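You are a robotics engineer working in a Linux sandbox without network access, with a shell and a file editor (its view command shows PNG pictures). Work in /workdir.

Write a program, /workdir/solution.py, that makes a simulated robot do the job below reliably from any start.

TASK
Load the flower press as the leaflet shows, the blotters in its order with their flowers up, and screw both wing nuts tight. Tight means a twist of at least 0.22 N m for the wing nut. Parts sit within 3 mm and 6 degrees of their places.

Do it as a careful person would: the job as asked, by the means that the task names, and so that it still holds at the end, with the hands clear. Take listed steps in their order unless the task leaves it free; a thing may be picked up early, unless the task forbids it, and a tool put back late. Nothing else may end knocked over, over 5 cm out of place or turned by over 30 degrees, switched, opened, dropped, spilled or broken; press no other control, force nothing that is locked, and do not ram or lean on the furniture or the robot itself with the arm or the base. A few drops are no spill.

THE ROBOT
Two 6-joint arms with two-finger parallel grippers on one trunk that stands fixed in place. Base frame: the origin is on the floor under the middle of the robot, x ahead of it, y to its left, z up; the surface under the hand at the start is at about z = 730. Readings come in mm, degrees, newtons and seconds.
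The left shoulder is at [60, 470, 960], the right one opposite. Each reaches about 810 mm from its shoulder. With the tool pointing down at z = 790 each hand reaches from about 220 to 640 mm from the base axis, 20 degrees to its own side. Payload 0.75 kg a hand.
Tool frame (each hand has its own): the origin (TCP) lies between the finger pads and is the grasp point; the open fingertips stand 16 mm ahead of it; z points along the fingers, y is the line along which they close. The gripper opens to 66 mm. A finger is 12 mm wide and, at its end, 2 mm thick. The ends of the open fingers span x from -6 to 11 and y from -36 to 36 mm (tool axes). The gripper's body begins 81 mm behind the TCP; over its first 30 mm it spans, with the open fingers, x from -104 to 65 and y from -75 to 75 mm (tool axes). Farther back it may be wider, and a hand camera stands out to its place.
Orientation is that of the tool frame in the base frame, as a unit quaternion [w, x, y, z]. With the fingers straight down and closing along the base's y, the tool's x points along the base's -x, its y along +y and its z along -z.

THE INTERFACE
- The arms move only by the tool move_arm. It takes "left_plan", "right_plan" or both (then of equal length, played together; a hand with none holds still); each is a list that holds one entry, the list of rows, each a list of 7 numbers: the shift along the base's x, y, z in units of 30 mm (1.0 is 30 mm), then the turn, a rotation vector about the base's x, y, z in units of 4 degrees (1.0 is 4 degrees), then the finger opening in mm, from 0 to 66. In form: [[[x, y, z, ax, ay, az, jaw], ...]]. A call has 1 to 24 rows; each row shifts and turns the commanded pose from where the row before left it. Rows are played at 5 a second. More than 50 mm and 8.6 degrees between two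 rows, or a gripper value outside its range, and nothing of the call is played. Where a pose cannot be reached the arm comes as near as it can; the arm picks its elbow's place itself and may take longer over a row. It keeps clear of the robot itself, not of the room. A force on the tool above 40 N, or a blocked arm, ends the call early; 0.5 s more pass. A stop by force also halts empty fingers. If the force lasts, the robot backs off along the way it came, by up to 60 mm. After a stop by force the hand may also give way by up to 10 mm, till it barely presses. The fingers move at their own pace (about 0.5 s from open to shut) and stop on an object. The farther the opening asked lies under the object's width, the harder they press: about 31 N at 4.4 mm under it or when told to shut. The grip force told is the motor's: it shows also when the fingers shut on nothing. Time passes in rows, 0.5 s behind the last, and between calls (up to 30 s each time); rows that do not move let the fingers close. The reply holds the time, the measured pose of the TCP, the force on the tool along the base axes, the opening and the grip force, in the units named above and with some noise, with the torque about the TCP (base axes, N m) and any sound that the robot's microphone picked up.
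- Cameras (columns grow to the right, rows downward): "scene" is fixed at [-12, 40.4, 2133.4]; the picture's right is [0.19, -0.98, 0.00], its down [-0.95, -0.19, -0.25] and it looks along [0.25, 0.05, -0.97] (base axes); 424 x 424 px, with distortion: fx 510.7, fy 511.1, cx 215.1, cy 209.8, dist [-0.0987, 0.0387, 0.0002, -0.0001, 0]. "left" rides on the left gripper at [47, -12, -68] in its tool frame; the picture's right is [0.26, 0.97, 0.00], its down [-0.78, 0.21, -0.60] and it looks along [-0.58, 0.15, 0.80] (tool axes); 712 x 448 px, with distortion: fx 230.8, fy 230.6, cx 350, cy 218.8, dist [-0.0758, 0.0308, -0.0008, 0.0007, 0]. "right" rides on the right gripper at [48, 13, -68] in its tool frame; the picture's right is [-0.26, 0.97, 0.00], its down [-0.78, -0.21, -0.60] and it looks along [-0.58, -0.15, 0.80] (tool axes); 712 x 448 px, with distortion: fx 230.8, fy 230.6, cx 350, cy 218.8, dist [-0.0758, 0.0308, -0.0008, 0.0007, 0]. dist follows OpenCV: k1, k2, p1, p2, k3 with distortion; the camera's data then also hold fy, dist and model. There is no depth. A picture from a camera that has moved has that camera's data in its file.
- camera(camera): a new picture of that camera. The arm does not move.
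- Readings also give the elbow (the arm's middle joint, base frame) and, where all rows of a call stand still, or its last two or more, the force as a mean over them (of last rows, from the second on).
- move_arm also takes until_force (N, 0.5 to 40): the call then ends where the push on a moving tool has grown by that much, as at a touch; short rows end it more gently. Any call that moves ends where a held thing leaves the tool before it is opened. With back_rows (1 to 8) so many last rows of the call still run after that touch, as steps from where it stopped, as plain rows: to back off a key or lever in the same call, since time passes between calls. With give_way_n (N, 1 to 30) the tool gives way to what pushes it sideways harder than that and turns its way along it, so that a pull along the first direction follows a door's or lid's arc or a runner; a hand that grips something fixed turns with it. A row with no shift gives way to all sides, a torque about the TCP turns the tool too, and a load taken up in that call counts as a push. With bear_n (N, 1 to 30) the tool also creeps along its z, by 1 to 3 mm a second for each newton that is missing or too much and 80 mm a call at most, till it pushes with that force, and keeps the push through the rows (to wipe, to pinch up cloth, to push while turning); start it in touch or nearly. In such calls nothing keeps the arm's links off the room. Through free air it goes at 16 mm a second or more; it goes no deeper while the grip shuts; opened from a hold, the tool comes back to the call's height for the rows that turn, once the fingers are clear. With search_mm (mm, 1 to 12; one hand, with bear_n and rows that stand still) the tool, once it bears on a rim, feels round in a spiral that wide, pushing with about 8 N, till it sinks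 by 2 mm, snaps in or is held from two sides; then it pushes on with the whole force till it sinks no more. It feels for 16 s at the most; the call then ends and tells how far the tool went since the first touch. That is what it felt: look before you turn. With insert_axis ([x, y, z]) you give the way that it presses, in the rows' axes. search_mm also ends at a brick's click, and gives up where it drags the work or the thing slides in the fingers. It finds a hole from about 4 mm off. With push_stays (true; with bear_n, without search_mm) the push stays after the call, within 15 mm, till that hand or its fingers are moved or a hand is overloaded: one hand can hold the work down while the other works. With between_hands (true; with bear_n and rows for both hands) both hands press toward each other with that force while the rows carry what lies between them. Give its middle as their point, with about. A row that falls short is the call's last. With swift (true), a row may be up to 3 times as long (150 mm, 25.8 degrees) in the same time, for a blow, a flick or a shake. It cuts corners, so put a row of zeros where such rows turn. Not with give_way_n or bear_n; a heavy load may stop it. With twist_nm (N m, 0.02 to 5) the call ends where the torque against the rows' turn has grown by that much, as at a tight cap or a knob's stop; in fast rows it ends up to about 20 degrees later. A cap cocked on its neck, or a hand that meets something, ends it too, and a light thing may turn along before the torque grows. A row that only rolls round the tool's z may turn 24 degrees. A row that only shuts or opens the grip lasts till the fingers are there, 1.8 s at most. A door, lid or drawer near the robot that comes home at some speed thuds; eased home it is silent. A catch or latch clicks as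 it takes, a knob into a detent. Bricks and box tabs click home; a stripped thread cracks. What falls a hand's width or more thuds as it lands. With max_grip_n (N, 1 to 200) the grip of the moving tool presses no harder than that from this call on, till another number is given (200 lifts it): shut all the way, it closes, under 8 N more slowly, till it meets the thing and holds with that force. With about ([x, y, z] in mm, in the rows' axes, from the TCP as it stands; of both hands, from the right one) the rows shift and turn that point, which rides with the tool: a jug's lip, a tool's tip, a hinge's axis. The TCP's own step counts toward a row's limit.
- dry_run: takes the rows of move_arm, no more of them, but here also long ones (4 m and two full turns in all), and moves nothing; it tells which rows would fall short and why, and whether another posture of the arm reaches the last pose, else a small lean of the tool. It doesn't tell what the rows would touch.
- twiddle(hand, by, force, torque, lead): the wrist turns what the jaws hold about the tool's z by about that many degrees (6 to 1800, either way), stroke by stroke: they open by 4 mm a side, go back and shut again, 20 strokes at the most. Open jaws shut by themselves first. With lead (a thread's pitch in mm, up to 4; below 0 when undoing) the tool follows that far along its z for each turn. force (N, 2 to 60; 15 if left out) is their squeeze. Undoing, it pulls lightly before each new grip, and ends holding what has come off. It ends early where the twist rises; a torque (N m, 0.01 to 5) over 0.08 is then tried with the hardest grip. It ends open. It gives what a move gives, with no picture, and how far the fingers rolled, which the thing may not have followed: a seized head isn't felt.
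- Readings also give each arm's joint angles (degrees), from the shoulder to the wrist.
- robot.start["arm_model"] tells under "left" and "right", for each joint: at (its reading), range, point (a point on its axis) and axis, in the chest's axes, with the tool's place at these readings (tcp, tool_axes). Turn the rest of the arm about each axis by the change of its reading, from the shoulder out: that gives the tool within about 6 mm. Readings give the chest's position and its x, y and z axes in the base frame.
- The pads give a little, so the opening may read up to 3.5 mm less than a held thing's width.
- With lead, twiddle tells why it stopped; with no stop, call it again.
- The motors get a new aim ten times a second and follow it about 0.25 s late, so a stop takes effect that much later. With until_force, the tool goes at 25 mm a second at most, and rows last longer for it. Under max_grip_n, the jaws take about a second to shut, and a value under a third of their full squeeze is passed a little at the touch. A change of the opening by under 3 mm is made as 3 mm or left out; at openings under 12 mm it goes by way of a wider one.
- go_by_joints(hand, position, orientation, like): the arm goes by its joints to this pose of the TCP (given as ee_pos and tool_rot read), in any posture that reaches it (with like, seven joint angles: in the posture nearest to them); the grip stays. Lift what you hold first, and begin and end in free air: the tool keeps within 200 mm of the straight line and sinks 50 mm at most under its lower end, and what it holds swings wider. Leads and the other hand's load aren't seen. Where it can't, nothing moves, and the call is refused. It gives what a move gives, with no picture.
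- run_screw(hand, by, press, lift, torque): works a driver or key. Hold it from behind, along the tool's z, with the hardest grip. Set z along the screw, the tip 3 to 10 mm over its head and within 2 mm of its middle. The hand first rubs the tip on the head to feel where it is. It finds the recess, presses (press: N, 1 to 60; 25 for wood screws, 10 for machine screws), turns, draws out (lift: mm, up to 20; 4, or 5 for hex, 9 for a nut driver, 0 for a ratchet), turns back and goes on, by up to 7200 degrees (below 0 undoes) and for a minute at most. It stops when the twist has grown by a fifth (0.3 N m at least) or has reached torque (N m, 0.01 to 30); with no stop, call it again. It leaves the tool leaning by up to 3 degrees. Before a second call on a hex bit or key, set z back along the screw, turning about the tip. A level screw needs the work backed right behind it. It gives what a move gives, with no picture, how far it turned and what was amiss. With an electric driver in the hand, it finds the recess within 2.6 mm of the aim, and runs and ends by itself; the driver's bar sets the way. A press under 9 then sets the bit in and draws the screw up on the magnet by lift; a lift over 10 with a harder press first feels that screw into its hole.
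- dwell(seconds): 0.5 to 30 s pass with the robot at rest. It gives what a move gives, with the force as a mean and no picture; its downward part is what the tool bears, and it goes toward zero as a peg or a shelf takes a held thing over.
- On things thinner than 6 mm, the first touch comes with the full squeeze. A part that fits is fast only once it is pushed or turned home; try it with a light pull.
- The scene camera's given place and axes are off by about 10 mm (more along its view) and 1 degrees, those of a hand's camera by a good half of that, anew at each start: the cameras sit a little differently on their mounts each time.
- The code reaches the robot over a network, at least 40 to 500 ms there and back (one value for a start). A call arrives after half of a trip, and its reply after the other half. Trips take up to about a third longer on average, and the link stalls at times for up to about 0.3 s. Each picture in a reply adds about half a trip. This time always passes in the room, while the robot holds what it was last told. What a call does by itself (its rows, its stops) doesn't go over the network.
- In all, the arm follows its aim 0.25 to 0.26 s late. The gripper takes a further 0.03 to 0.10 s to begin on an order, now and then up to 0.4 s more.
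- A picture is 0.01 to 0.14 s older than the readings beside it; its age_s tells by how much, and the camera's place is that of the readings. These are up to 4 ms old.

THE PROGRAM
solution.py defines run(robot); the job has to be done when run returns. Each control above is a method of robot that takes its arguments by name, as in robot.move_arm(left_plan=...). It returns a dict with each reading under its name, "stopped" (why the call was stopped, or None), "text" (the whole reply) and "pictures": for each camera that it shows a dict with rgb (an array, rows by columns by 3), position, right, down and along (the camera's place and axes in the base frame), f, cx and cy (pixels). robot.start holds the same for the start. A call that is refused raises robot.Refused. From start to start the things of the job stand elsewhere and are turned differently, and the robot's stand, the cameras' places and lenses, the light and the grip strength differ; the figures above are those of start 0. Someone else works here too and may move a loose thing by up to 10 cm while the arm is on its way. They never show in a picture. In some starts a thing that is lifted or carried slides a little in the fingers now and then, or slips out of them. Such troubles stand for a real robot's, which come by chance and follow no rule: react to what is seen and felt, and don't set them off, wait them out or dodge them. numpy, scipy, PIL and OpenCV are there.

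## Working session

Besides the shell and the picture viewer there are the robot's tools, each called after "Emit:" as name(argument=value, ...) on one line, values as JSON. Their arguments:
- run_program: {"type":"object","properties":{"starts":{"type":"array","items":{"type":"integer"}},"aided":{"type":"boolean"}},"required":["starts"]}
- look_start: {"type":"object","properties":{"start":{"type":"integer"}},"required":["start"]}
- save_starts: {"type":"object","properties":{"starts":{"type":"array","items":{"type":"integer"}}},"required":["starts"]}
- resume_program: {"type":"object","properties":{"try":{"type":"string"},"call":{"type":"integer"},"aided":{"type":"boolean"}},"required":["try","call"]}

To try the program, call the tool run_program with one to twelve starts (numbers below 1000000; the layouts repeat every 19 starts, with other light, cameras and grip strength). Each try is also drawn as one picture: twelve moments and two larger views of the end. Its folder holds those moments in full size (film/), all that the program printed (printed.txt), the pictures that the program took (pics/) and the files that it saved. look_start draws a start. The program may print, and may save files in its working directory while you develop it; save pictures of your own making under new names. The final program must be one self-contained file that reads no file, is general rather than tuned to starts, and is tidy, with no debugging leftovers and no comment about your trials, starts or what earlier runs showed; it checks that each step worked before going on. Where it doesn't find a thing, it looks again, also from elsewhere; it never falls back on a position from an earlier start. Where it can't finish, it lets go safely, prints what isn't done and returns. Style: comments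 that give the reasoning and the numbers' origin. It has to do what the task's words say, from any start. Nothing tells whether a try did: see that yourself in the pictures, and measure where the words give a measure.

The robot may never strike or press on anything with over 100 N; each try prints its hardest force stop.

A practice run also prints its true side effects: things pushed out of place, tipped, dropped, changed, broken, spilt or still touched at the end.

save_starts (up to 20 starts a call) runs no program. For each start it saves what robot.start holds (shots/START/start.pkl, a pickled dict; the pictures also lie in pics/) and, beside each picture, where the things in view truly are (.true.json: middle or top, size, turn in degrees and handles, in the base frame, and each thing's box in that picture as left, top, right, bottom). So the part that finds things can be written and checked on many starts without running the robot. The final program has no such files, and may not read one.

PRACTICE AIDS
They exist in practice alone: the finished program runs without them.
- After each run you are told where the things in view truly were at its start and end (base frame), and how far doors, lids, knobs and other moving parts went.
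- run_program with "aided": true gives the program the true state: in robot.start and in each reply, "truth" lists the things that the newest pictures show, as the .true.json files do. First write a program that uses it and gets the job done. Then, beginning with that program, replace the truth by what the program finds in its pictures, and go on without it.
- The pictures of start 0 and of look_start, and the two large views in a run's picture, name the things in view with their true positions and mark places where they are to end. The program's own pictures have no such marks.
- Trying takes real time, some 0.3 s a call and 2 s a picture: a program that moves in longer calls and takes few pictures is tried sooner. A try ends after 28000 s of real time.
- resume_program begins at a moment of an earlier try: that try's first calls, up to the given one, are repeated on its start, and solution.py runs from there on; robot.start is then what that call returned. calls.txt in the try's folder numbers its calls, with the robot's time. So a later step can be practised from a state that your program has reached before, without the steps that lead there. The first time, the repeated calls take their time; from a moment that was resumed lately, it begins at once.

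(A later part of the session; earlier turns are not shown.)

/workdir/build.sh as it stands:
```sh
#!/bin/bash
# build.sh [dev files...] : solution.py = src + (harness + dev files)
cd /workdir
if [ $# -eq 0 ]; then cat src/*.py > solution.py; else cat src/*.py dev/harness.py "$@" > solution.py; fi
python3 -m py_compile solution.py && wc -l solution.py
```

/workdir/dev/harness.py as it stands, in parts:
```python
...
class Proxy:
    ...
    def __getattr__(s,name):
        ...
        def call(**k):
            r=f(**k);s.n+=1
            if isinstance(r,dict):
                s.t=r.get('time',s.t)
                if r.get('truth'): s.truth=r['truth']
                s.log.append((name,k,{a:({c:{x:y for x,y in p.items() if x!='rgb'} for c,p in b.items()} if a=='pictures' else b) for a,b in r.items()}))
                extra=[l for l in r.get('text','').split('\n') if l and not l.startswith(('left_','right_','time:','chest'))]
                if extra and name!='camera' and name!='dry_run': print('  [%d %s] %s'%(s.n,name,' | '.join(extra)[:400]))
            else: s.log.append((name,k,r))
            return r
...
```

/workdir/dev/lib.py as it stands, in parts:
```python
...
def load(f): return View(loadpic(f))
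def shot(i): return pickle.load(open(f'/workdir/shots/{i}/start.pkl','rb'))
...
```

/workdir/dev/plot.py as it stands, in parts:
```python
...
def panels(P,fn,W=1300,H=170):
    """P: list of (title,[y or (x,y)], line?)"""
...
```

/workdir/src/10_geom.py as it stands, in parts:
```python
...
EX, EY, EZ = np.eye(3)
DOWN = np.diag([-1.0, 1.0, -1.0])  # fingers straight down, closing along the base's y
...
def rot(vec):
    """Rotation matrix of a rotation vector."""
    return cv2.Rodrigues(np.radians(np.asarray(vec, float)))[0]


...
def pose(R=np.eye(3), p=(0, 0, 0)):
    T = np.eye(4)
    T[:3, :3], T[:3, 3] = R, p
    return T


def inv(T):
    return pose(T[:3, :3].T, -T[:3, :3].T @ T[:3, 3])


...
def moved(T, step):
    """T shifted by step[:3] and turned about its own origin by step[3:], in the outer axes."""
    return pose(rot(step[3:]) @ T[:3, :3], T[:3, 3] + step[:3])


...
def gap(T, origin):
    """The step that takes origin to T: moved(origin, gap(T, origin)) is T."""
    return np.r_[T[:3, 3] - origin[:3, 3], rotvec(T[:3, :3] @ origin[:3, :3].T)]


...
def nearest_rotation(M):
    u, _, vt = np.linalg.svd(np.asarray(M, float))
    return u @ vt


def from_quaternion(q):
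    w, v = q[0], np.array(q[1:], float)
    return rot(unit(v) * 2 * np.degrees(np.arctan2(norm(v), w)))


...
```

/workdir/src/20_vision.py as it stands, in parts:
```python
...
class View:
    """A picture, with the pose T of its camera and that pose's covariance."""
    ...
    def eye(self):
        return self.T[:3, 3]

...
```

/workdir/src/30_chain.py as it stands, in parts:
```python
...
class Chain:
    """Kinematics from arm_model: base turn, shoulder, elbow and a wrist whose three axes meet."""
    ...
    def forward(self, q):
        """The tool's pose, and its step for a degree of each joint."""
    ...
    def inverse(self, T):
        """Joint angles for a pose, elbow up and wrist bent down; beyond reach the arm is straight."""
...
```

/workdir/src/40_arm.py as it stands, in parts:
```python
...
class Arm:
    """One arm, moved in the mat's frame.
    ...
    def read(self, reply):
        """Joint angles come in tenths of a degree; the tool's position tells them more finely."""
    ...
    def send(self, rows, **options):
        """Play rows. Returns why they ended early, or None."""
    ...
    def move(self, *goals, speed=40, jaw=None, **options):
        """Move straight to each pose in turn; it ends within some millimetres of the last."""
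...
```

```bash
cd /workdir && sed -i "s/not l.startswith(('left_','right_','time:','chest'))/not l.startswith(('left_','right_','time:','chest')) and 'joints allow' not in l/" dev/harness.py && grep -hv "joints allow" runs/006_start0/printed.txt | cut -c1-170; cat > tmp/t2.py <<'EOF'
exec(open('/workdir/dev/lib.py').read())
D=pickle.load(open(sys.argv[1]+'/log.pkl','rb'));S=D['start'];h=sys.argv[2]
ch=Chain(S,h);Tc=pose(DOWN,S[h+'_ee_pos']);qa=ch.inverse(Tc);q=ch.home
def rd(r):
    q=np.array(r[h+'_joint angles'])[ch.used];T,J=ch.forward(q);J=J[:3]
    return q+J.T@np.linalg.solve(J@J.T+4*np.eye(3),r[h+'_ee_pos']-T[:3,3])
X=inv(ch.tool)@View(S['pictures'][h]).T
n=0
for name,k,r in D['log']:
    if name=='move_arm' and h+'_plan' in k:
        for row in k[h+'_plan'][0]: Tc=moved(Tc,np.r_[np.array(row[:3])*30,np.array(row[3:6])*4])
        qa2=ch.inverse(Tc);q2=rd(r);n+=1
        if int(sys.argv[3])<=n<int(sys.argv[4]): print('%2d'%len(k[h+'_plan'][0]),'daim',qa2-qa if len(k[h+'_plan'][0])<4 else np.sign(qa2-qa),'dq',q2-q if len(k[h+'_plan'][0])<4 else '','lag',qa2-q2)
        qa,q=qa2,q2
    if name=='camera' and k['camera']==h:
        p=r['pictures'][h];T=pose(nearest_rotation(np.c_[p['right'],p['down'],p['along']]),p['position']);q2=ch.inverse(T@inv(X))
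        if int(sys.argv[3])<=n<int(sys.argv[4]): print('   pic creep',q2-q)
        q=q2
EOF
python3 tmp/t2.py runs/006_start0 left 4 33
```

```text
right 4 off [ 0.59  0.21 -0.37 -2.32 -1.55  0.35] base [-11.56  31.14  -0.76  -0.23   0.16   0.32] mount [ 0.04  0.29 -0.22  0.06  0.24  0.03]
left 4 off [ 0.88  0.37 -0.5  -4.69 -1.67 -2.41] base [-9.49 31.47 -2.96  0.11 -0.08 -0.37] mount [-0.46  0.24 -0.27  0.01  0.35  0.05]
l first [-0.37  2.12 -2.54] settle 6 3.4 look True 268 [-1.07  1.05 -0.65  0.04  0.23  0.08] loc [-0.07  0.06 -0.04 -0.02  0.02  0.03]
l first [-0.02  0.84  2.34] settle 6 4.2 look True 255 [-0.39  0.49 -0.68 -0.   -0.05 -0.02] loc [-0.21  0.19 -0.25 -0.05  0.01  0.02]
l first [-0.15  0.17 -5.23] settle 6 1.2 look True 98 [ 0.35 -0.07  0.18  0.07  0.05 -0.  ] loc [ 0.07 -0.02  0.03 -0.02  0.    0.01]
l first [-0.06  0.38  5.01] settle 6 2.5 look True 256 [-0.17  0.46 -0.58  0.03  0.11 -0.09] loc [-0.13 -0.19 -0.31 -0.06 -0.03  0.  ]
l first [ 0.46 -2.87 -3.1 ] settle 6 1.5 look True 165 [-0.09  0.71 -0.05  0.14  0.22  0.1 ] loc [-0.12 -0.17  0.03  0.01  0.05  0.03]
l first [2.88 0.12 5.06] settle 6 1.8 look True 195 [ 0.35  0.66 -0.82  0.05  0.12  0.06] loc [ 0.1  -0.31 -0.32 -0.05  0.06  0.01]
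l first [ -2.3   -3.68 -10.76] settle 6 3.8 look True 230 [ 0.05  1.12 -0.15  0.12  0.09 -0.03] loc [ 0.23  0.32 -0.12 -0.01  0.    0.02]
l first [ 0.29 -3.17  4.36] settle 6 1.8 look True 145 [-0.03 -0.61  0.    0.1   0.03 -0.03] loc [-0.2   0.03  0.07  0.    0.01  0.01]
left off [ 1.01  0.09 -0.33 -4.53 -1.8  -2.26] base [-12.53  36.63  -4.23   0.35   0.11  -0.39] mount [-0.47  0.59 -0.21  0.04  0.29  0.07] [0.17 0.32 0.33 0.04 0.05 0.33
r first [-0.79 -0.33 -4.43] settle 6 2.8 look True 256 [ 0.86  0.49  0.42  0.14 -0.09  0.04] loc [ 0.31 -0.31 -0.06  0.03 -0.02  0.03]
r first [-0.91 -1.54  2.5 ] settle 6 2.1 look True 230 [-0.06  0.74  0.03 -0.    0.05 -0.04] loc [ 0.11  0.13  0.01  0.    0.03 -0.04]
r first [ 0.59 -2.58 -3.21] settle 6 2.4 look True 117 [-0.03  0.77  0.28  0.03 -0.11  0.02] loc [ 0.11  0.21 -0.16  0.04 -0.   -0.  ]
r first [ 1.75 -0.64  7.64] settle 6 2.0 look True 203 [-0.24  0.14  0.4   0.06 -0.03  0.02] loc [ 0.1  -0.35 -0.16  0.    0.04  0.03]
r first [ 0.85 -1.77 -5.61] settle 6 2.5 look True 119 [ 0.04  0.83  0.47  0.14 -0.22 -0.01] loc [ 0.16 -0.25 -0.18 -0.02 -0.05  0.06]
r first [ 1.79 -0.34  4.24] settle 6 2.4 look True 141 [-0.48  1.37  0.2   0.16  0.01 -0.07] loc [-0.13 -0.15 -0.15  0.01  0.02 -0.  ]
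r first [  0.53  -0.77 -11.2 ] settle 6 4.1 look True 209 [ 0.02  0.7   0.73  0.14 -0.14 -0.14] loc [ 0.05  0.04  0.11  0.04 -0.02 -0.  ]
r first [ 0.12 -1.54  1.94] settle 6 4.3 look True 127 [-0.24 -0.19  0.31 -0.02  0.16 -0.04] loc [ 0.33  0.21  0.08  0.02  0.06 -0.06]
right off [ 0.46 -0.02 -0.48 -2.23 -1.29  0.05] base [-11.53  31.79  -3.11  -0.28   0.19   0.2 ] mount [ 0.34  0.58 -0.17  0.1   0.23  0.06] [0.19 0.36 0.34 0.04 0.05 0.3
11 daim [ 1.  1. -1.  1.  1.  1.] dq  lag [ 0.41  0.42 -0.44 -0.13 -0.48  0.71]
 3 daim [ 0.    0.24 -0.93  0.42  0.98  0.21] dq [ 0.06  0.33 -1.1   0.08  1.23  0.5 ] lag [ 0.35  0.32 -0.27  0.21 -0.73  0.42]
 2 daim [ 0.   -0.    0.    0.2  -0.   -0.61] dq [-0.01  0.17 -0.5   0.5   0.47 -0.5 ] lag [ 0.35  0.15  0.23 -0.09 -1.2   0.31]
 2 daim [ 0.    0.08 -0.   -0.64  0.21  0.76] dq [ 0.03  0.04 -0.04 -0.08  0.   -0.  ] lag [ 0.32  0.19  0.27 -0.65 -0.99  1.07]
 2 daim [-0.    0.06  0.   -0.28  0.26  0.39] dq [-0.04  0.14  0.04 -0.32  0.21  0.6 ] lag [ 0.37  0.12  0.23 -0.61 -0.94  0.86]
 2 daim [-0.   -0.    0.    0.51 -0.   -0.74] dq [-0.    0.03 -0.02  0.    0.02 -0.1 ] lag [ 0.37  0.09  0.25 -0.1  -0.95  0.22]
 2 daim [ 0.   -0.    0.    0.15 -0.   -0.21] dq [ 0.21  0.05 -0.05  0.    0.01 -0.  ] lag [ 0.16  0.04  0.3   0.05 -0.97  0.01]
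   pic creep [-0.05 -0.01  0.06  0.01  0.08 -0.04]
18 daim [ 1. -1.  1.  1. -1.  1.] dq  lag [ 0.23 -0.65  0.51  0.14 -1.06  0.55]
 2 daim [ 0.    1.68 -0.    0.17 -0.34  0.  ] dq [ 0.05  0.56  0.03 -0.02 -0.01  0.6 ] lag [ 0.18  0.47  0.48  0.34 -1.4  -0.05]
 2 daim [ 0.   -0.   -0.    0.09 -0.45 -0.93] dq [ 0.02 -0.01  0.03  0.01 -0.57 -0.7 ] lag [ 0.16  0.48  0.45  0.42 -1.27 -0.28]
 2 daim [-0.    0.   -0.    0.    0.    0.71] dq [ 0.01  0.11  0.01  0.1  -0.    0.2 ] lag [ 0.16  0.37  0.44  0.32 -1.27  0.23]
 2 daim [-0.   -1.51  0.   -0.44  0.57  0.07] dq [-0.04 -0.41 -0.01 -0.32  0.49  0.3 ] lag [ 0.2  -0.74  0.45  0.2  -1.19  0.  ]
 2 daim [ 0.    0.   -0.    0.69 -0.72 -0.77] dq [ 0.14 -0.03 -0.    0.52 -0.39 -0.7 ] lag [ 0.06 -0.71  0.45  0.37 -1.53 -0.06]
 2 daim [-0.    1.47 -0.   -0.84  0.    1.11] dq [ 0.01  0.22  0.06 -0.59 -0.43  1.1 ] lag [ 0.05  0.55  0.39  0.13 -1.09 -0.06]
   pic creep [ 0.01  0.05 -0.   -0.06 -0.04 -0.01]
10 daim [-1.  1. -1.  1.  1. -1.] dq  lag [ 0.01  0.04 -0.08 -0.12 -0.76 -0.03]
 2 daim [ 0.   -2.37 -0.   -0.    0.19  0.  ] dq [-0.   -0.49 -0.17 -0.2   0.22 -0.2 ] lag [ 0.01 -1.85  0.09  0.08 -0.79  0.17]
 2 daim [ 0.    0.   -0.    0.19  0.15  0.68] dq [-0.02 -0.03 -0.21  0.29  0.21  0.2 ] lag [ 0.03 -1.82  0.29 -0.03 -0.85  0.65]
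 2 daim [-0.   -0.    0.   -0.43  0.24 -0.  ] dq [-0.02 -0.08  0.03 -0.21  0.01  0.3 ] lag [ 0.05 -1.74  0.27 -0.25 -0.62  0.35]
 2 daim [ 0.57 -0.13  1.38 -0.56 -1.01  0.15] dq [ 0.36 -0.11  0.69 -0.58 -0.41  0.1 ] lag [ 0.26 -1.76  0.96 -0.23 -1.23  0.4 ]
 2 daim [-0.   -0.05 -0.   -0.17 -0.24  0.18] dq [ 0.02 -0.02  0.16 -0.19 -0.22 -0.  ] lag [ 0.24 -1.8   0.8  -0.2  -1.25  0.58]
 2 daim [ 0.   -0.12 -0.   -0.   -0.2   0.21] dq [-0.   -0.11  0.13 -0.   -0.47  0.2 ] lag [ 0.24 -1.81  0.67 -0.2  -0.98  0.59]
   pic creep [-0.03  0.06 -0.07  0.01  0.09 -0.02]
10 daim [-1. -1.  1.  1. -1. -1.] dq  lag [ 0.22 -0.59  0.74 -0.21 -1.64  0.49]
 2 daim [ 0.    1.97  0.    0.12 -0.55 -0.24] dq [ 0.05  0.76  0.24 -0.02 -0.72 -0.1 ] lag [ 0.17  0.63  0.5  -0.07 -1.47  0.35]
 2 daim [-0.    0.   -0.    0.   -0.23 -0.  ] dq [-0.09  0.01  0.01  0.11 -0.1  -0.2 ] lag [ 0.25  0.62  0.49 -0.18 -1.61  0.55]
 2 daim [-0.   -0.   -0.    0.1  -0.16 -0.  ] dq [-0.01  0.06  0.01 -0.   -0.02  0.  ] lag [ 0.26  0.56  0.47 -0.07 -1.75  0.55]
 2 daim [-0.   -0.   -0.    0.14 -0.21 -0.06] dq [ 0.04  0.1   0.    0.02  0.   -0.  ] lag [ 0.22  0.47  0.47  0.05 -1.97  0.49]
 2 daim [-0.    0.   -0.    0.06 -0.27 -0.  ] dq [-0.05  0.03 -0.03  0.38 -0.49 -0.1 ] lag [ 0.27  0.43  0.5  -0.27 -1.75  0.59]
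 2 daim [ 0.    0.   -0.   -0.59  0.7   0.  ] dq [ 0.02  0.01  0.02 -0.29  0.01 -0.1 ] lag [ 0.25  0.42  0.48 -0.57 -1.05  0.69]
   pic creep [-0.1   0.06 -0.04 -0.06  0.13 -0.13]
 8 daim [-1.  1. -1. -1.  1. -1.] dq  lag [ 0.01  0.28 -0.29 -0.46 -0.56  0.18]
```

```bash
cd /workdir && cat > tmp/t3.py <<'EOF'
exec(open('/workdir/dev/lib.py').read())
sys.path.insert(0,'dev');from plot import panels
D=pickle.load(open(sys.argv[1]+'/log.pkl','rb'));S=D['start'];h=sys.argv[2]
ch=Chain(S,h);Tc=pose(DOWN,S[h+'_ee_pos']);qa=ch.inverse(Tc);q=ch.home
def rd(r):
    q=np.array(r[h+'_joint angles'])[ch.used];T,J=ch.forward(q);J=J[:3]
    return q+J.T@np.linalg.solve(J@J.T+4*np.eye(3),r[h+'_ee_pos']-T[:3,3])
L=[];TA=[];E=[];R=[]
for name,k,r in D['log']:
    if name=='move_arm' and h+'_plan' in k:
        for row in k[h+'_plan'][0]: Tc=moved(Tc,np.r_[np.array(row[:3])*30,np.array(row[3:6])*4])
        qa=ch.inverse(Tc);q=rd(r);T,J=ch.forward(q)
        tau=np.degrees(J[:3]).T@np.array(r[h+'_contact_force'])/1000+J[3:].T@np.array(r[h+'_ft_torque'])
        L.append(qa-q);TA.append(tau)
        T0=ch.forward(np.array(r[h+'_joint angles'])[ch.used])[0]
        R.append(gap(pose(from_quaternion(r[h+'_tool_rot']),r[h+'_ee_pos']),T0))
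L=np.array(L);TA=np.array(TA);print(np.array(R).std(0),np.array(R).mean(0))
P=[]
for j in range(6):
    a=np.polyfit(TA[:,j],L[:,j],1);print(j,a,(L[:,j]-np.polyval(a,TA[:,j])).std(),L[:,j].std())
    P.append(('q%d'%j,[L[:,j],np.polyval(a,TA[:,j])]))
panels(P,'tmp/a.png')
EOF
python3 tmp/t3.py runs/006_start0 left
```

```text
[0.23 0.22 0.25 0.06 0.07 0.06] [ 0.13 -0.1   0.05 -0.02 -0.01 -0.01]
0 [-0.05  0.15] 0.2116871760776834 0.2118969628124062
1 [-1.   -0.26] 0.8205840337203544 0.9299624814134464
2 [-0.26  0.43] 0.2106804141910891 0.33106158420532594
3 [-0.23 -0.06] 0.3336118298957897 0.33445728287451437
4 [ 0.05 -1.21] 0.3840666458217301 0.385740588991928
5 [-4.79  0.33] 0.38400768789379086 0.40466782015230895
```

View /workdir/tmp/a.png

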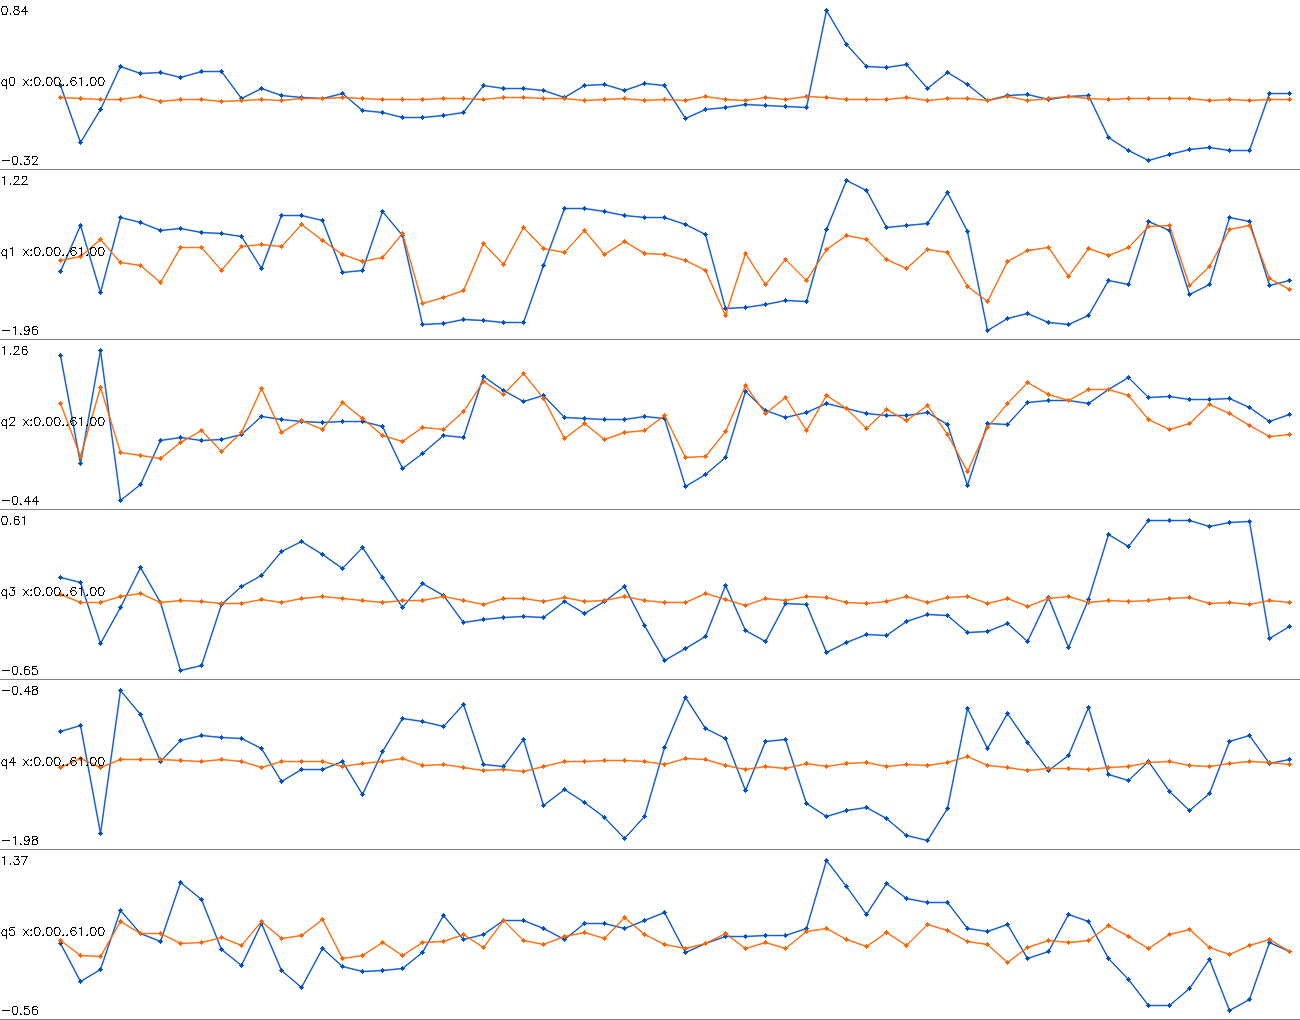

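```bash
cd /workdir && cat > dev/exp4.py <<'EOF'
def run(robot):
    robot=Proxy(robot);rng=np.random.default_rng(0);LOG=[]
    base=np.eye(4)
    arm=Arm(robot,'left',base);ch=arm.chain
    T=pose(rot(EZ*-90)@DOWN,[440,90,880]);arm.move(T);arm.move(T)
    def go(aims,tag):
        rows=[]
        for a in aims:
            t=ch.forward(a)[0];g=gap(t,arm.command);arm.command=t;rows.append([*(g[:3]/30),*(g[3:]/4),66])
        arm.aim=aims[-1].copy();arm.send(rows);LOG.append((tag,arm.aim.copy(),arm.q.copy(),arm.reply['time']))
    a0=arm.aim.copy();P=np.array([.2,1,.45,.25,.3,.3])
    for k in range(5): go([arm.aim],'hold')
    for d,n in((1,14),(-1,26),(1,22)):
        for k in range(n): go([arm.aim+d*np.array([.05,.15,.1,.08,.08,.08])],'stair')
    for k in range(14):
        c=a0+rng.uniform(-1,1,6)
        go([c+P*amp*(-1)**i for i,amp in enumerate(np.linspace(2.5,0,14))],'dith1');go([c],'dith1b')
    for k in range(14):
        c=a0+rng.uniform(-1,1,6)
        go([c+P*amp*(-1)**(i//2) for i,amp in enumerate(np.linspace(2,0,22))],'dith2');go([c],'dith2b')
    for k in range(16):
        c=a0+rng.uniform(-1,1,6)
        go([c-P*3]*2+[c-P*3*(1-s) for s in np.linspace(0,1,12)],'ramp');go([c],'rampb')
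    _pk.dump(LOG,open('joint.pkl','wb'))
EOF
./build.sh dev/exp4.py
```

```text
830 solution.py
```

Emit:
run_program(starts=[0])

```text
start 0: the program crashed; ended at 64 s after 70 calls; force stops 0; side effects: none; picture: runs/007_start0/film.png
truly, at the start (base frame, mm): corrugated card middle [255.0, 360.0, 751.0], turned -90.0 degrees; white blotter middle [339.0, -200.0, 751.0], turned -90.0 degrees; corrugated card middle [421.0, 360.0, 751.0], turned -90.0 degrees; pink blotter middle [505.0, -200.0, 751.0], turned -90.0 degrees; corrugated card middle [256.0, -200.0, 751.0], turned -90.0 degrees; blue blotter middle [338.0, 360.0, 751.0], turned -90.0 degrees; corrugated card middle [504.0, 360.0, 751.0], turned -90.0 degrees; press top board middle [422.0, -200.0, 755.0], turned -90.0 degrees; washer middle [275.0, 195.0, 748.0], turned -90.0 degrees; washer middle [275.0, -35.0, 748.0], turned -90.0 degrees; wing nut middle [323.0, 68.0, 746.0], turned -44.0 degrees; wing nut middle [389.0, 223.0, 746.0], turned -169.0 degrees; press base middle [400.0, 80.0, 774.0], turned -90.0 degrees; green craft board middle [380.0, 80.0, 739.0], turned -90.0 degrees
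truly, at the end (base frame, mm): corrugated card middle [255.0, 360.0, 751.0], turned -90.0 degrees; white blotter middle [339.0, -200.0, 751.0], turned -90.0 degrees; corrugated card middle [421.0, 360.0, 751.0], turned -90.0 degrees; pink blotter middle [505.0, -200.0, 751.0], turned -90.0 degrees; corrugated card middle [256.0, -200.0, 751.0], turned -90.0 degrees; blue blotter middle [338.0, 360.0, 751.0], turned -90.0 degrees; corrugated card middle [504.0, 360.0, 751.0], turned -90.0 degrees; press top board middle [422.0, -200.0, 755.0], turned -90.0 degrees; washer middle [275.0, 195.0, 748.0], turned -90.0 degrees; washer middle [275.0, -35.0, 748.0], turned -90.0 degrees; wing nut middle [323.0, 68.0, 746.0], turned -44.0 degrees; wing nut middle [389.0, 223.0, 746.0], turned -169.0 degrees; press base middle [400.0, 80.0, 774.0], turned -90.0 degrees; green craft board middle [380.0, 80.0, 739.0], turned -90.0 degrees; flower press leaflet middle [685.0, -19.0, 863.0], turned -96.0 degrees
Traceback (most recent call last):
  File "solution.py", line 823, in run
    go([c+P*amp*(-1)**i for i,amp in enumerate(np.linspace(2.5,0,14))],'dith1');go([c],'dith1b')
    ~~^^^^^^^^^^^^^^^^^^^^^^^^^^^^^^^^^^^^^^^^^^^^^^^^^^^^^^^^^^^^^^^^^^^^^^^^^
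  File "solution.py", line 816, in go
    arm.aim=aims[-1].copy();arm.send(rows);LOG.append((tag,arm.aim.copy(),arm.q.copy(),arm.reply['time']))
                            ~~~~~~~~^^^^^^
  File "solution.py", line 660, in send
    reply = self.robot.move_arm(**{f"{self.hand}_plan": [plan]}, **options)
  File "solution.py", line 783, in call
    r=f(**k);s.n+=1
Refused: row 2 steps farther than a row can; nothing moved
```

```bash
cd /workdir && cat > tmp/t4.py <<'EOF'
exec(open('/workdir/dev/lib.py').read())
sys.path.insert(0,'dev');from plot import panels
L=pickle.load(open(sorted(glob.glob('runs/*/joint.pkl'))[-1],'rb'))
A=np.array([l[1] for l in L]);Q=np.array([l[2] for l in L]);tag=np.array([l[0] for l in L])
for t in ('dith1','dith1b','dith2','dith2b','ramp','rampb'): print(t,(A-Q)[tag==t].mean(0),(A-Q)[tag==t].std(0))
m=(tag=='hold')|(tag=='stair')
panels([('q%d'%j,[A[m,j]-A[0,j],Q[m,j]-Q[0,j]]) for j in range(6)],'tmp/a.png')
EOF
python3 tmp/t4.py
```

```text
Traceback (most recent call last):
  File "/workdir/tmp/t4.py", line 3, in <module>
    L=pickle.load(open(sorted(glob.glob('runs/*/joint.pkl'))[-1],'rb'))
                       ~~~~~~~~~~~~~~~~~~~~~~~~~~~~~~~~~~~~~^^^^
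IndexError: list index out of range
```

View /workdir/tmp/a.png

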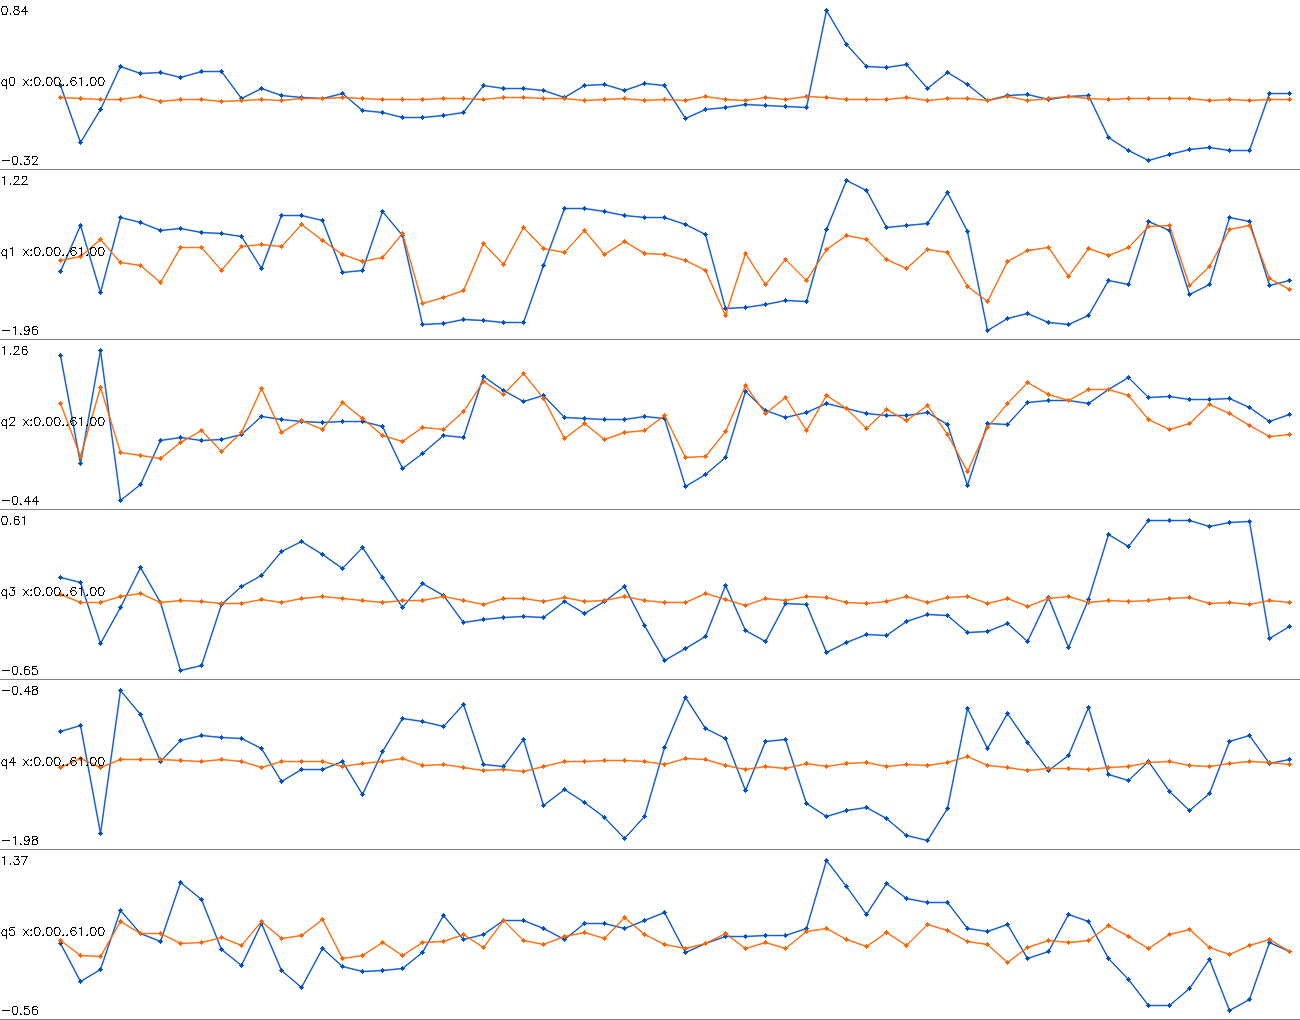

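```bash
cd /workdir && sed -i 's/P=np.array(\[.2,1,.45,.25,.3,.3\])/P=np.array([.3,.7,.45,.4,.45,.45])/; s/np.linspace(2.5,0,14)/np.linspace(2.3,0,16)/; s/c-P\*3\]\*2+\[c-P\*3\*/c-P*2.5]*2+[c-P*2.5*/; s/rng.uniform(-1,1,6)/rng.uniform(-.6,.6,6)/g' dev/exp4.py && ./build.sh dev/exp4.py
```

```text
830 solution.py
```

Emit:
run_program(starts=[0])

```text
start 0: the program ran to its end; ended at 284 s after 157 calls; force stops 0; side effects: none; picture: runs/008_start0/film.png
truly, at the start (base frame, mm): corrugated card middle [255.0, 360.0, 751.0], turned -90.0 degrees; white blotter middle [339.0, -200.0, 751.0], turned -90.0 degrees; corrugated card middle [421.0, 360.0, 751.0], turned -90.0 degrees; pink blotter middle [505.0, -200.0, 751.0], turned -90.0 degrees; corrugated card middle [256.0, -200.0, 751.0], turned -90.0 degrees; blue blotter middle [338.0, 360.0, 751.0], turned -90.0 degrees; corrugated card middle [504.0, 360.0, 751.0], turned -90.0 degrees; press top board middle [422.0, -200.0, 755.0], turned -90.0 degrees; washer middle [275.0, 195.0, 748.0], turned -90.0 degrees; washer middle [275.0, -35.0, 748.0], turned -90.0 degrees; wing nut middle [323.0, 68.0, 746.0], turned -44.0 degrees; wing nut middle [389.0, 223.0, 746.0], turned -169.0 degrees; press base middle [400.0, 80.0, 774.0], turned -90.0 degrees; green craft board middle [380.0, 80.0, 739.0], turned -90.0 degrees
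truly, at the end (base frame, mm): corrugated card middle [255.0, 360.0, 751.0], turned -90.0 degrees; white blotter middle [339.0, -200.0, 751.0], turned -90.0 degrees; corrugated card middle [421.0, 360.0, 751.0], turned -90.0 degrees; pink blotter middle [505.0, -200.0, 751.0], turned -90.0 degrees; corrugated card middle [256.0, -200.0, 751.0], turned -90.0 degrees; blue blotter middle [338.0, 360.0, 751.0], turned -90.0 degrees; corrugated card middle [504.0, 360.0, 751.0], turned -90.0 degrees; press top board middle [422.0, -200.0, 755.0], turned -90.0 degrees; washer middle [275.0, 195.0, 748.0], turned -90.0 degrees; washer middle [275.0, -35.0, 748.0], turned -90.0 degrees; wing nut middle [323.0, 68.0, 746.0], turned -44.0 degrees; wing nut middle [389.0, 223.0, 746.0], turned -169.0 degrees; press base middle [400.0, 80.0, 774.0], turned -90.0 degrees; green craft board middle [380.0, 80.0, 739.0], turned -90.0 degrees; flower press leaflet middle [685.0, -19.0, 863.0], turned -96.0 degrees
```

```bash
cd /workdir && python3 tmp/t4.py
```

```text
dith1 [ 0.16 -1.15  0.74 -0.33 -1.19  0.34] [0.03 0.25 0.2  0.06 0.21 0.1 ]
dith1b [ 0.16 -1.14  0.75 -0.33 -1.18  0.34] [0.03 0.25 0.2  0.06 0.19 0.1 ]
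dith2 [ 0.18 -1.26  0.79 -0.36 -1.33  0.24] [0.07 0.13 0.13 0.13 0.11 0.17]
dith2b [ 0.18 -1.25  0.78 -0.36 -1.32  0.24] [0.07 0.12 0.13 0.13 0.11 0.17]
ramp [ 0.39 -0.38  0.78 -0.3  -1.24  0.53] [0.06 0.1  0.21 0.09 0.14 0.13]
rampb [ 0.4  -0.4   0.75 -0.36 -1.26  0.53] [0.06 0.1  0.21 0.08 0.12 0.13]
```

View /workdir/tmp/a.png

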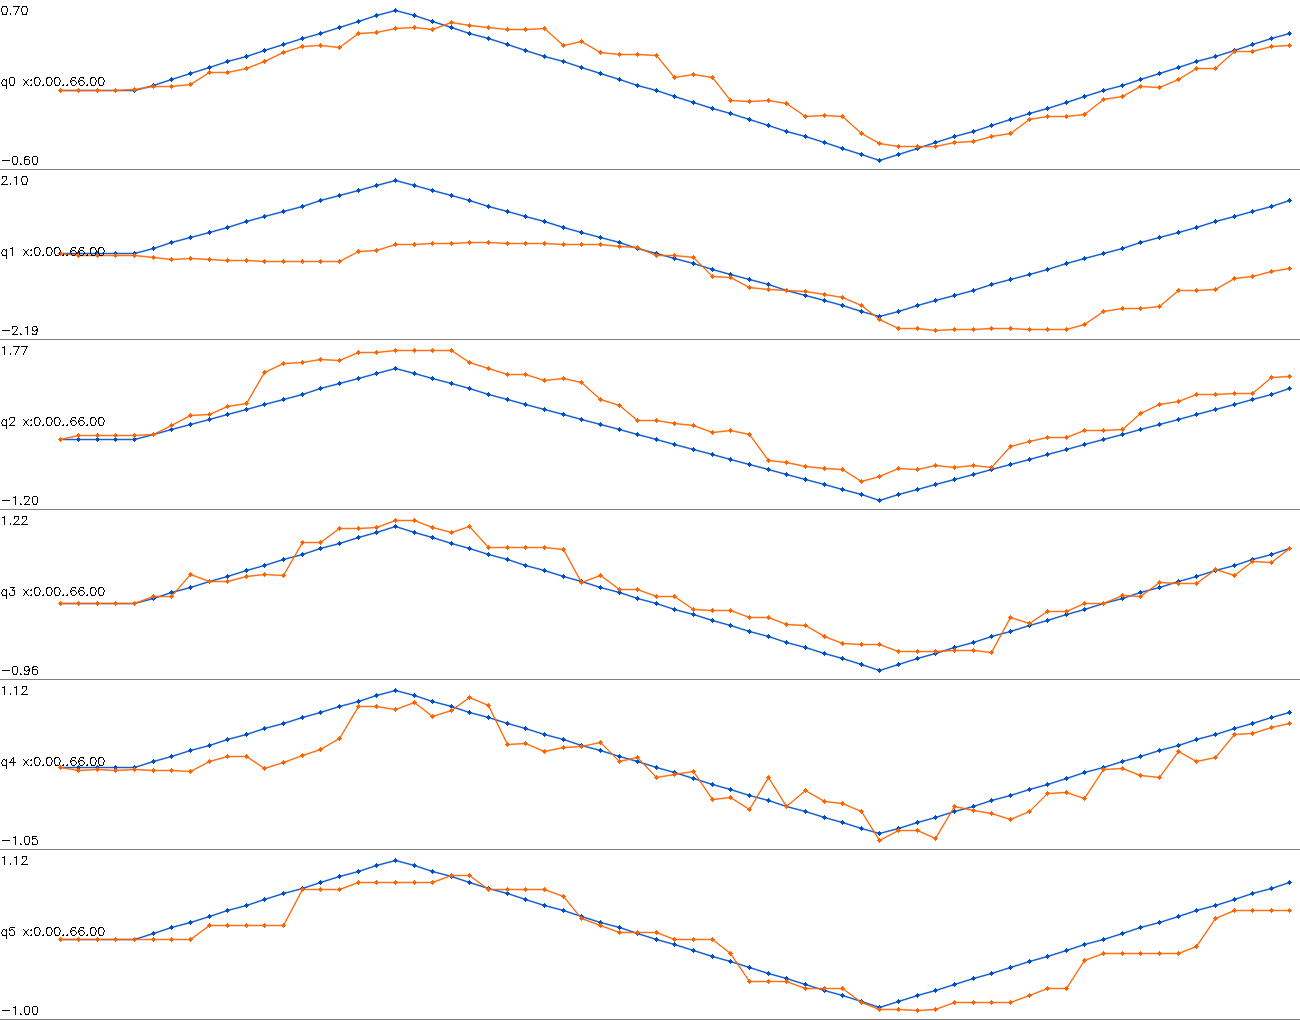

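```bash
cd /workdir && cat >> tmp/t4.py <<'EOF'
ch=Chain(shot(0),'left')
E=np.array([gap(ch.forward(q)[0],ch.forward(a)[0]) for a,q in zip(A,Q)])
for t in ('dith1b','dith2b','rampb'):
    print(t,E[tag==t].std(0));print(np.corrcoef((A-Q)[tag==t].T))
panels([('e%d'%j,[E[:,j]]) for j in range(6)],'tmp/a.png')
print(np.diff([l[3] for l in L])[:70])
EOF
python3 tmp/t4.py | tail -26
```

```text
dith2b [ 0.18 -1.25  0.78 -0.36 -1.32  0.24] [0.07 0.12 0.13 0.13 0.11 0.17]
ramp [ 0.39 -0.38  0.78 -0.3  -1.24  0.53] [0.06 0.1  0.21 0.09 0.14 0.13]
rampb [ 0.4  -0.4   0.75 -0.36 -1.26  0.53] [0.06 0.1  0.21 0.08 0.12 0.13]
dith1b [0.55 0.61 2.37 0.25 0.23 0.09]
[[ 1.    0.17 -0.3  -0.04  0.21  0.29]
 [ 0.17  1.   -0.19 -0.27  0.51 -0.09]
 [-0.3  -0.19  1.    0.38 -0.73 -0.21]
 [-0.04 -0.27  0.38  1.   -0.41 -0.28]
 [ 0.21  0.51 -0.73 -0.41  1.    0.25]
 [ 0.29 -0.09 -0.21 -0.28  0.25  1.  ]]
dith2b [0.52 0.87 1.34 0.18 0.23 0.13]
[[ 1.   -0.46 -0.38 -0.67 -0.54  0.74]
 [-0.46  1.   -0.02  0.44  0.62 -0.31]
 [-0.38 -0.02  1.    0.11  0.36 -0.39]
 [-0.67  0.44  0.11  1.    0.27 -0.33]
 [-0.54  0.62  0.36  0.27  1.   -0.46]
 [ 0.74 -0.31 -0.39 -0.33 -0.46  1.  ]]
rampb [0.53 0.52 0.83 0.07 0.11 0.13]
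[[ 1.   -0.36  0.01 -0.57  0.03  0.28]
 [-0.36  1.   -0.68  0.35  0.38 -0.26]
 [ 0.01 -0.68  1.   -0.04 -0.78  0.28]
 [-0.57  0.35 -0.04  1.    0.11  0.04]
 [ 0.03  0.38 -0.78  0.11  1.   -0.18]
 [ 0.28 -0.26  0.28  0.04 -0.18  1.  ]]
[0.8 0.9 0.9 0.8 0.9 0.9 0.9 0.8 0.9 0.9 0.8 0.9 0.9 0.8 0.9 0.9 0.8 0.9 0.9 0.9 0.8 0.9 0.9 0.8 0.9 0.9 0.9 0.8 0.9 0.9 0.8 0.9 0.9 0.8 0.9 0.9 0.8 0.9 0.9 0.9 0.8 0.9 0.9 0.8 0.9 0.9 0.9 0.8 0.9
 0.9 0.8 0.9 0.9 0.9 0.8 0.9 0.9 0.8 0.9 0.9 0.8 0.9 0.9 0.9 0.9 0.8 3.9 0.9 3.9 0.8]
```

View /workdir/tmp/a.png

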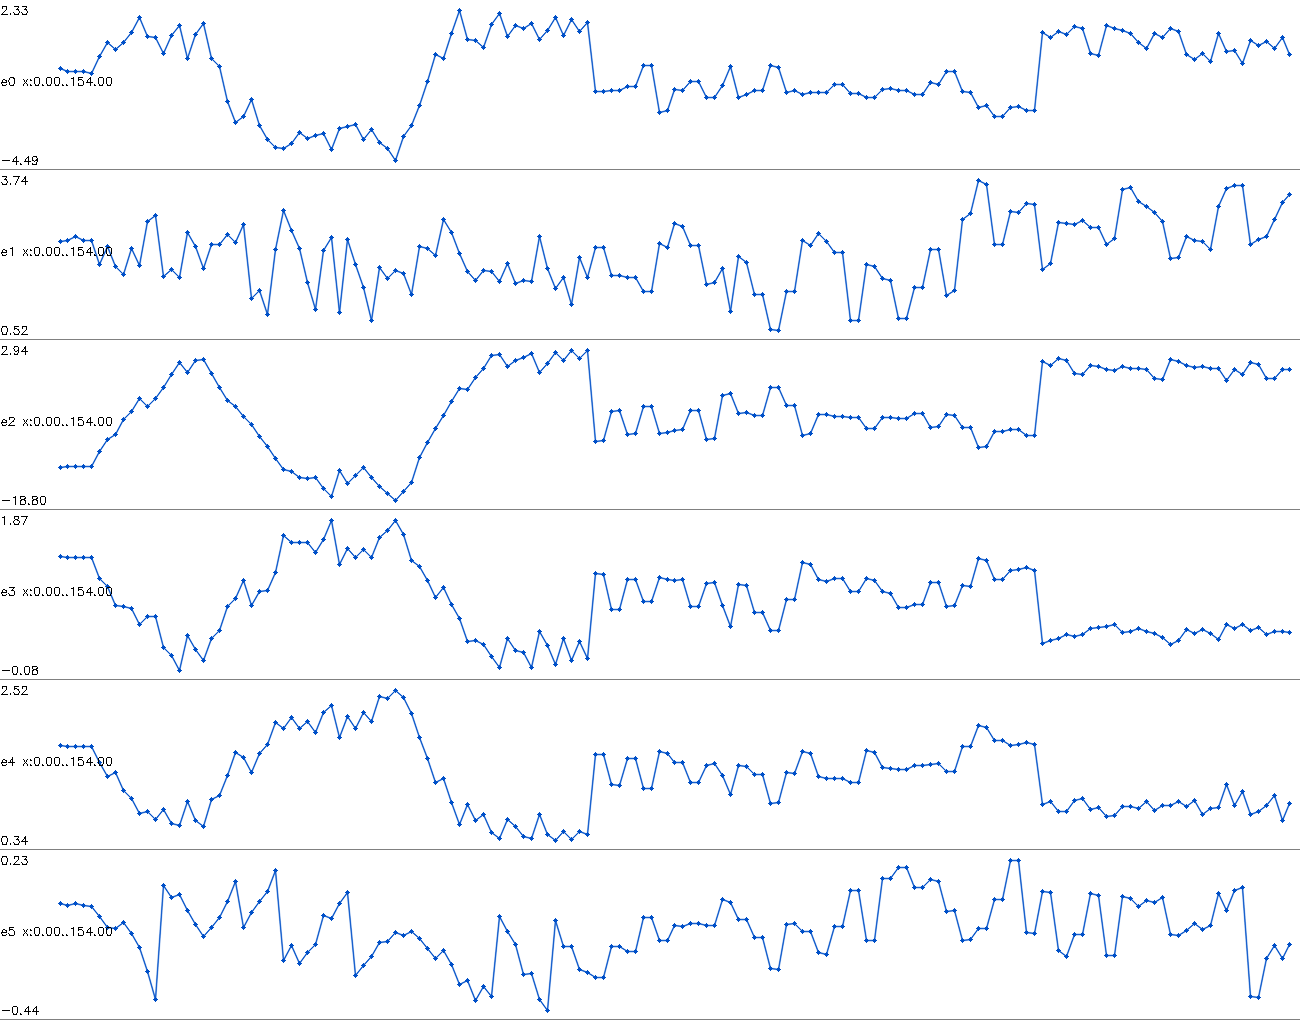

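```bash
cd /workdir && cat > dev/exp4.py <<'EOF'
def run(robot):
    robot=Proxy(robot);rng=np.random.default_rng(0);LOG=[]
    base=np.eye(4)
    arm=Arm(robot,'left',base);ch=arm.chain
    T=pose(rot(EZ*-90)@DOWN,[440,90,880]);arm.move(T);arm.move(T)
    def go(aims,tag):
        rows=[]
        for a in aims:
            t=ch.forward(a)[0];g=gap(t,arm.command);arm.command=t;rows.append([*(g[:3]/30),*(g[3:]/4),66])
        arm.aim=aims[-1].copy();arm.send(rows);LOG.append((tag,arm.aim.copy(),arm.q.copy(),arm.reply['time']))
    a0=arm.aim.copy();P=np.array([.4,1.2,.8,.6,.6,.6])
    for k in range(12):
        go([a0-P,a0-P],'A');go([a0+P,a0+P],'B')
    e=np.eye(6)[1]
    for k in range(20): go([a0+e*(1.3 if k%2 else -1.3)*s for s in(.5,1)],'sh2')
    for k in range(14): go([a0+e*(1.3 if k%2 else -1.3)*s for s in np.linspace(-.9,1,16)],'sh16')
    for k in range(20): go([arm.aim+P*.005],'tiny')
    for k in range(20): go([arm.aim+P*.02],'small')
    _pk.dump(LOG,open('joint.pkl','wb'))
EOF
./build.sh dev/exp4.py; cat > tmp/t4.py <<'EOF'
exec(open('/workdir/dev/lib.py').read())
sys.path.insert(0,'dev');from plot import panels
L=pickle.load(open(sorted(glob.glob('runs/*/joint.pkl'))[-1],'rb'))
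A=np.array([l[1] for l in L]);Q=np.array([l[2] for l in L]);tag=np.array([l[0] for l in L])
ch=Chain(shot(0),'left')
E=np.array([gap(ch.forward(q)[0],ch.forward(a)[0]) for a,q in zip(A,Q)])
for t in ('A','B'): print(t,(A-Q)[tag==t].mean(0),(A-Q)[tag==t].std(0),E[tag==t].std(0))
for t in ('sh2','sh16'): print(t,(A-Q)[tag==t][1::2].std(0),E[tag==t][1::2].std(0),E[tag==t][2::2].std(0))
panels([('q%d'%j,[Q[24:,j]-Q[0,j]]) for j in range(6)],'tmp/a.png',H=120)
EOF
```

```text
825 solution.py
```

Emit:
run_program(starts=[0])

```text
start 0: the program ran to its end; ended at 143 s after 100 calls; force stops 0; side effects: none; picture: runs/009_start0/film.png
truly, at the start (base frame, mm): corrugated card middle [255.0, 360.0, 751.0], turned -90.0 degrees; white blotter middle [339.0, -200.0, 751.0], turned -90.0 degrees; corrugated card middle [421.0, 360.0, 751.0], turned -90.0 degrees; pink blotter middle [505.0, -200.0, 751.0], turned -90.0 degrees; corrugated card middle [256.0, -200.0, 751.0], turned -90.0 degrees; blue blotter middle [338.0, 360.0, 751.0], turned -90.0 degrees; corrugated card middle [504.0, 360.0, 751.0], turned -90.0 degrees; press top board middle [422.0, -200.0, 755.0], turned -90.0 degrees; washer middle [275.0, 195.0, 748.0], turned -90.0 degrees; washer middle [275.0, -35.0, 748.0], turned -90.0 degrees; wing nut middle [323.0, 68.0, 746.0], turned -44.0 degrees; wing nut middle [389.0, 223.0, 746.0], turned -169.0 degrees; press base middle [400.0, 80.0, 774.0], turned -90.0 degrees; green craft board middle [380.0, 80.0, 739.0], turned -90.0 degrees
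truly, at the end (base frame, mm): corrugated card middle [255.0, 360.0, 751.0], turned -90.0 degrees; white blotter middle [339.0, -200.0, 751.0], turned -90.0 degrees; corrugated card middle [421.0, 360.0, 751.0], turned -90.0 degrees; pink blotter middle [505.0, -200.0, 751.0], turned -90.0 degrees; corrugated card middle [256.0, -200.0, 751.0], turned -90.0 degrees; blue blotter middle [338.0, 360.0, 751.0], turned -90.0 degrees; corrugated card middle [504.0, 360.0, 751.0], turned -90.0 degrees; press top board middle [422.0, -200.0, 755.0], turned -90.0 degrees; washer middle [275.0, 195.0, 748.0], turned -90.0 degrees; washer middle [275.0, -35.0, 748.0], turned -90.0 degrees; wing nut middle [323.0, 68.0, 746.0], turned -44.0 degrees; wing nut middle [389.0, 223.0, 746.0], turned -169.0 degrees; press base middle [400.0, 80.0, 774.0], turned -90.0 degrees; green craft board middle [380.0, 80.0, 739.0], turned -90.0 degrees; flower press leaflet middle [685.0, -19.0, 863.0], turned -96.0 degrees
```

```bash
cd /workdir && python3 tmp/t4.py
```

```text
A [ 0.07 -2.2   0.61 -0.39 -1.41  0.24] [0.07 0.12 0.2  0.11 0.15 0.12] [0.51 0.56 0.65 0.11 0.16 0.11]
B [ 0.26 -0.18  0.87 -0.19 -0.82  0.58] [0.06 0.13 0.24 0.11 0.24 0.13] [0.63 0.49 0.9  0.19 0.16 0.08]
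sh2 [0.04 0.18 0.13 0.07 0.13 0.09] [0.41 0.53 1.42 0.19 0.15 0.06] [0.49 0.46 1.5  0.17 0.17 0.06]
sh16 [0.03 0.12 0.07 0.07 0.1  0.08] [0.32 0.58 1.36 0.17 0.18 0.05] [0.14 0.12 0.52 0.08 0.06 0.05]
```

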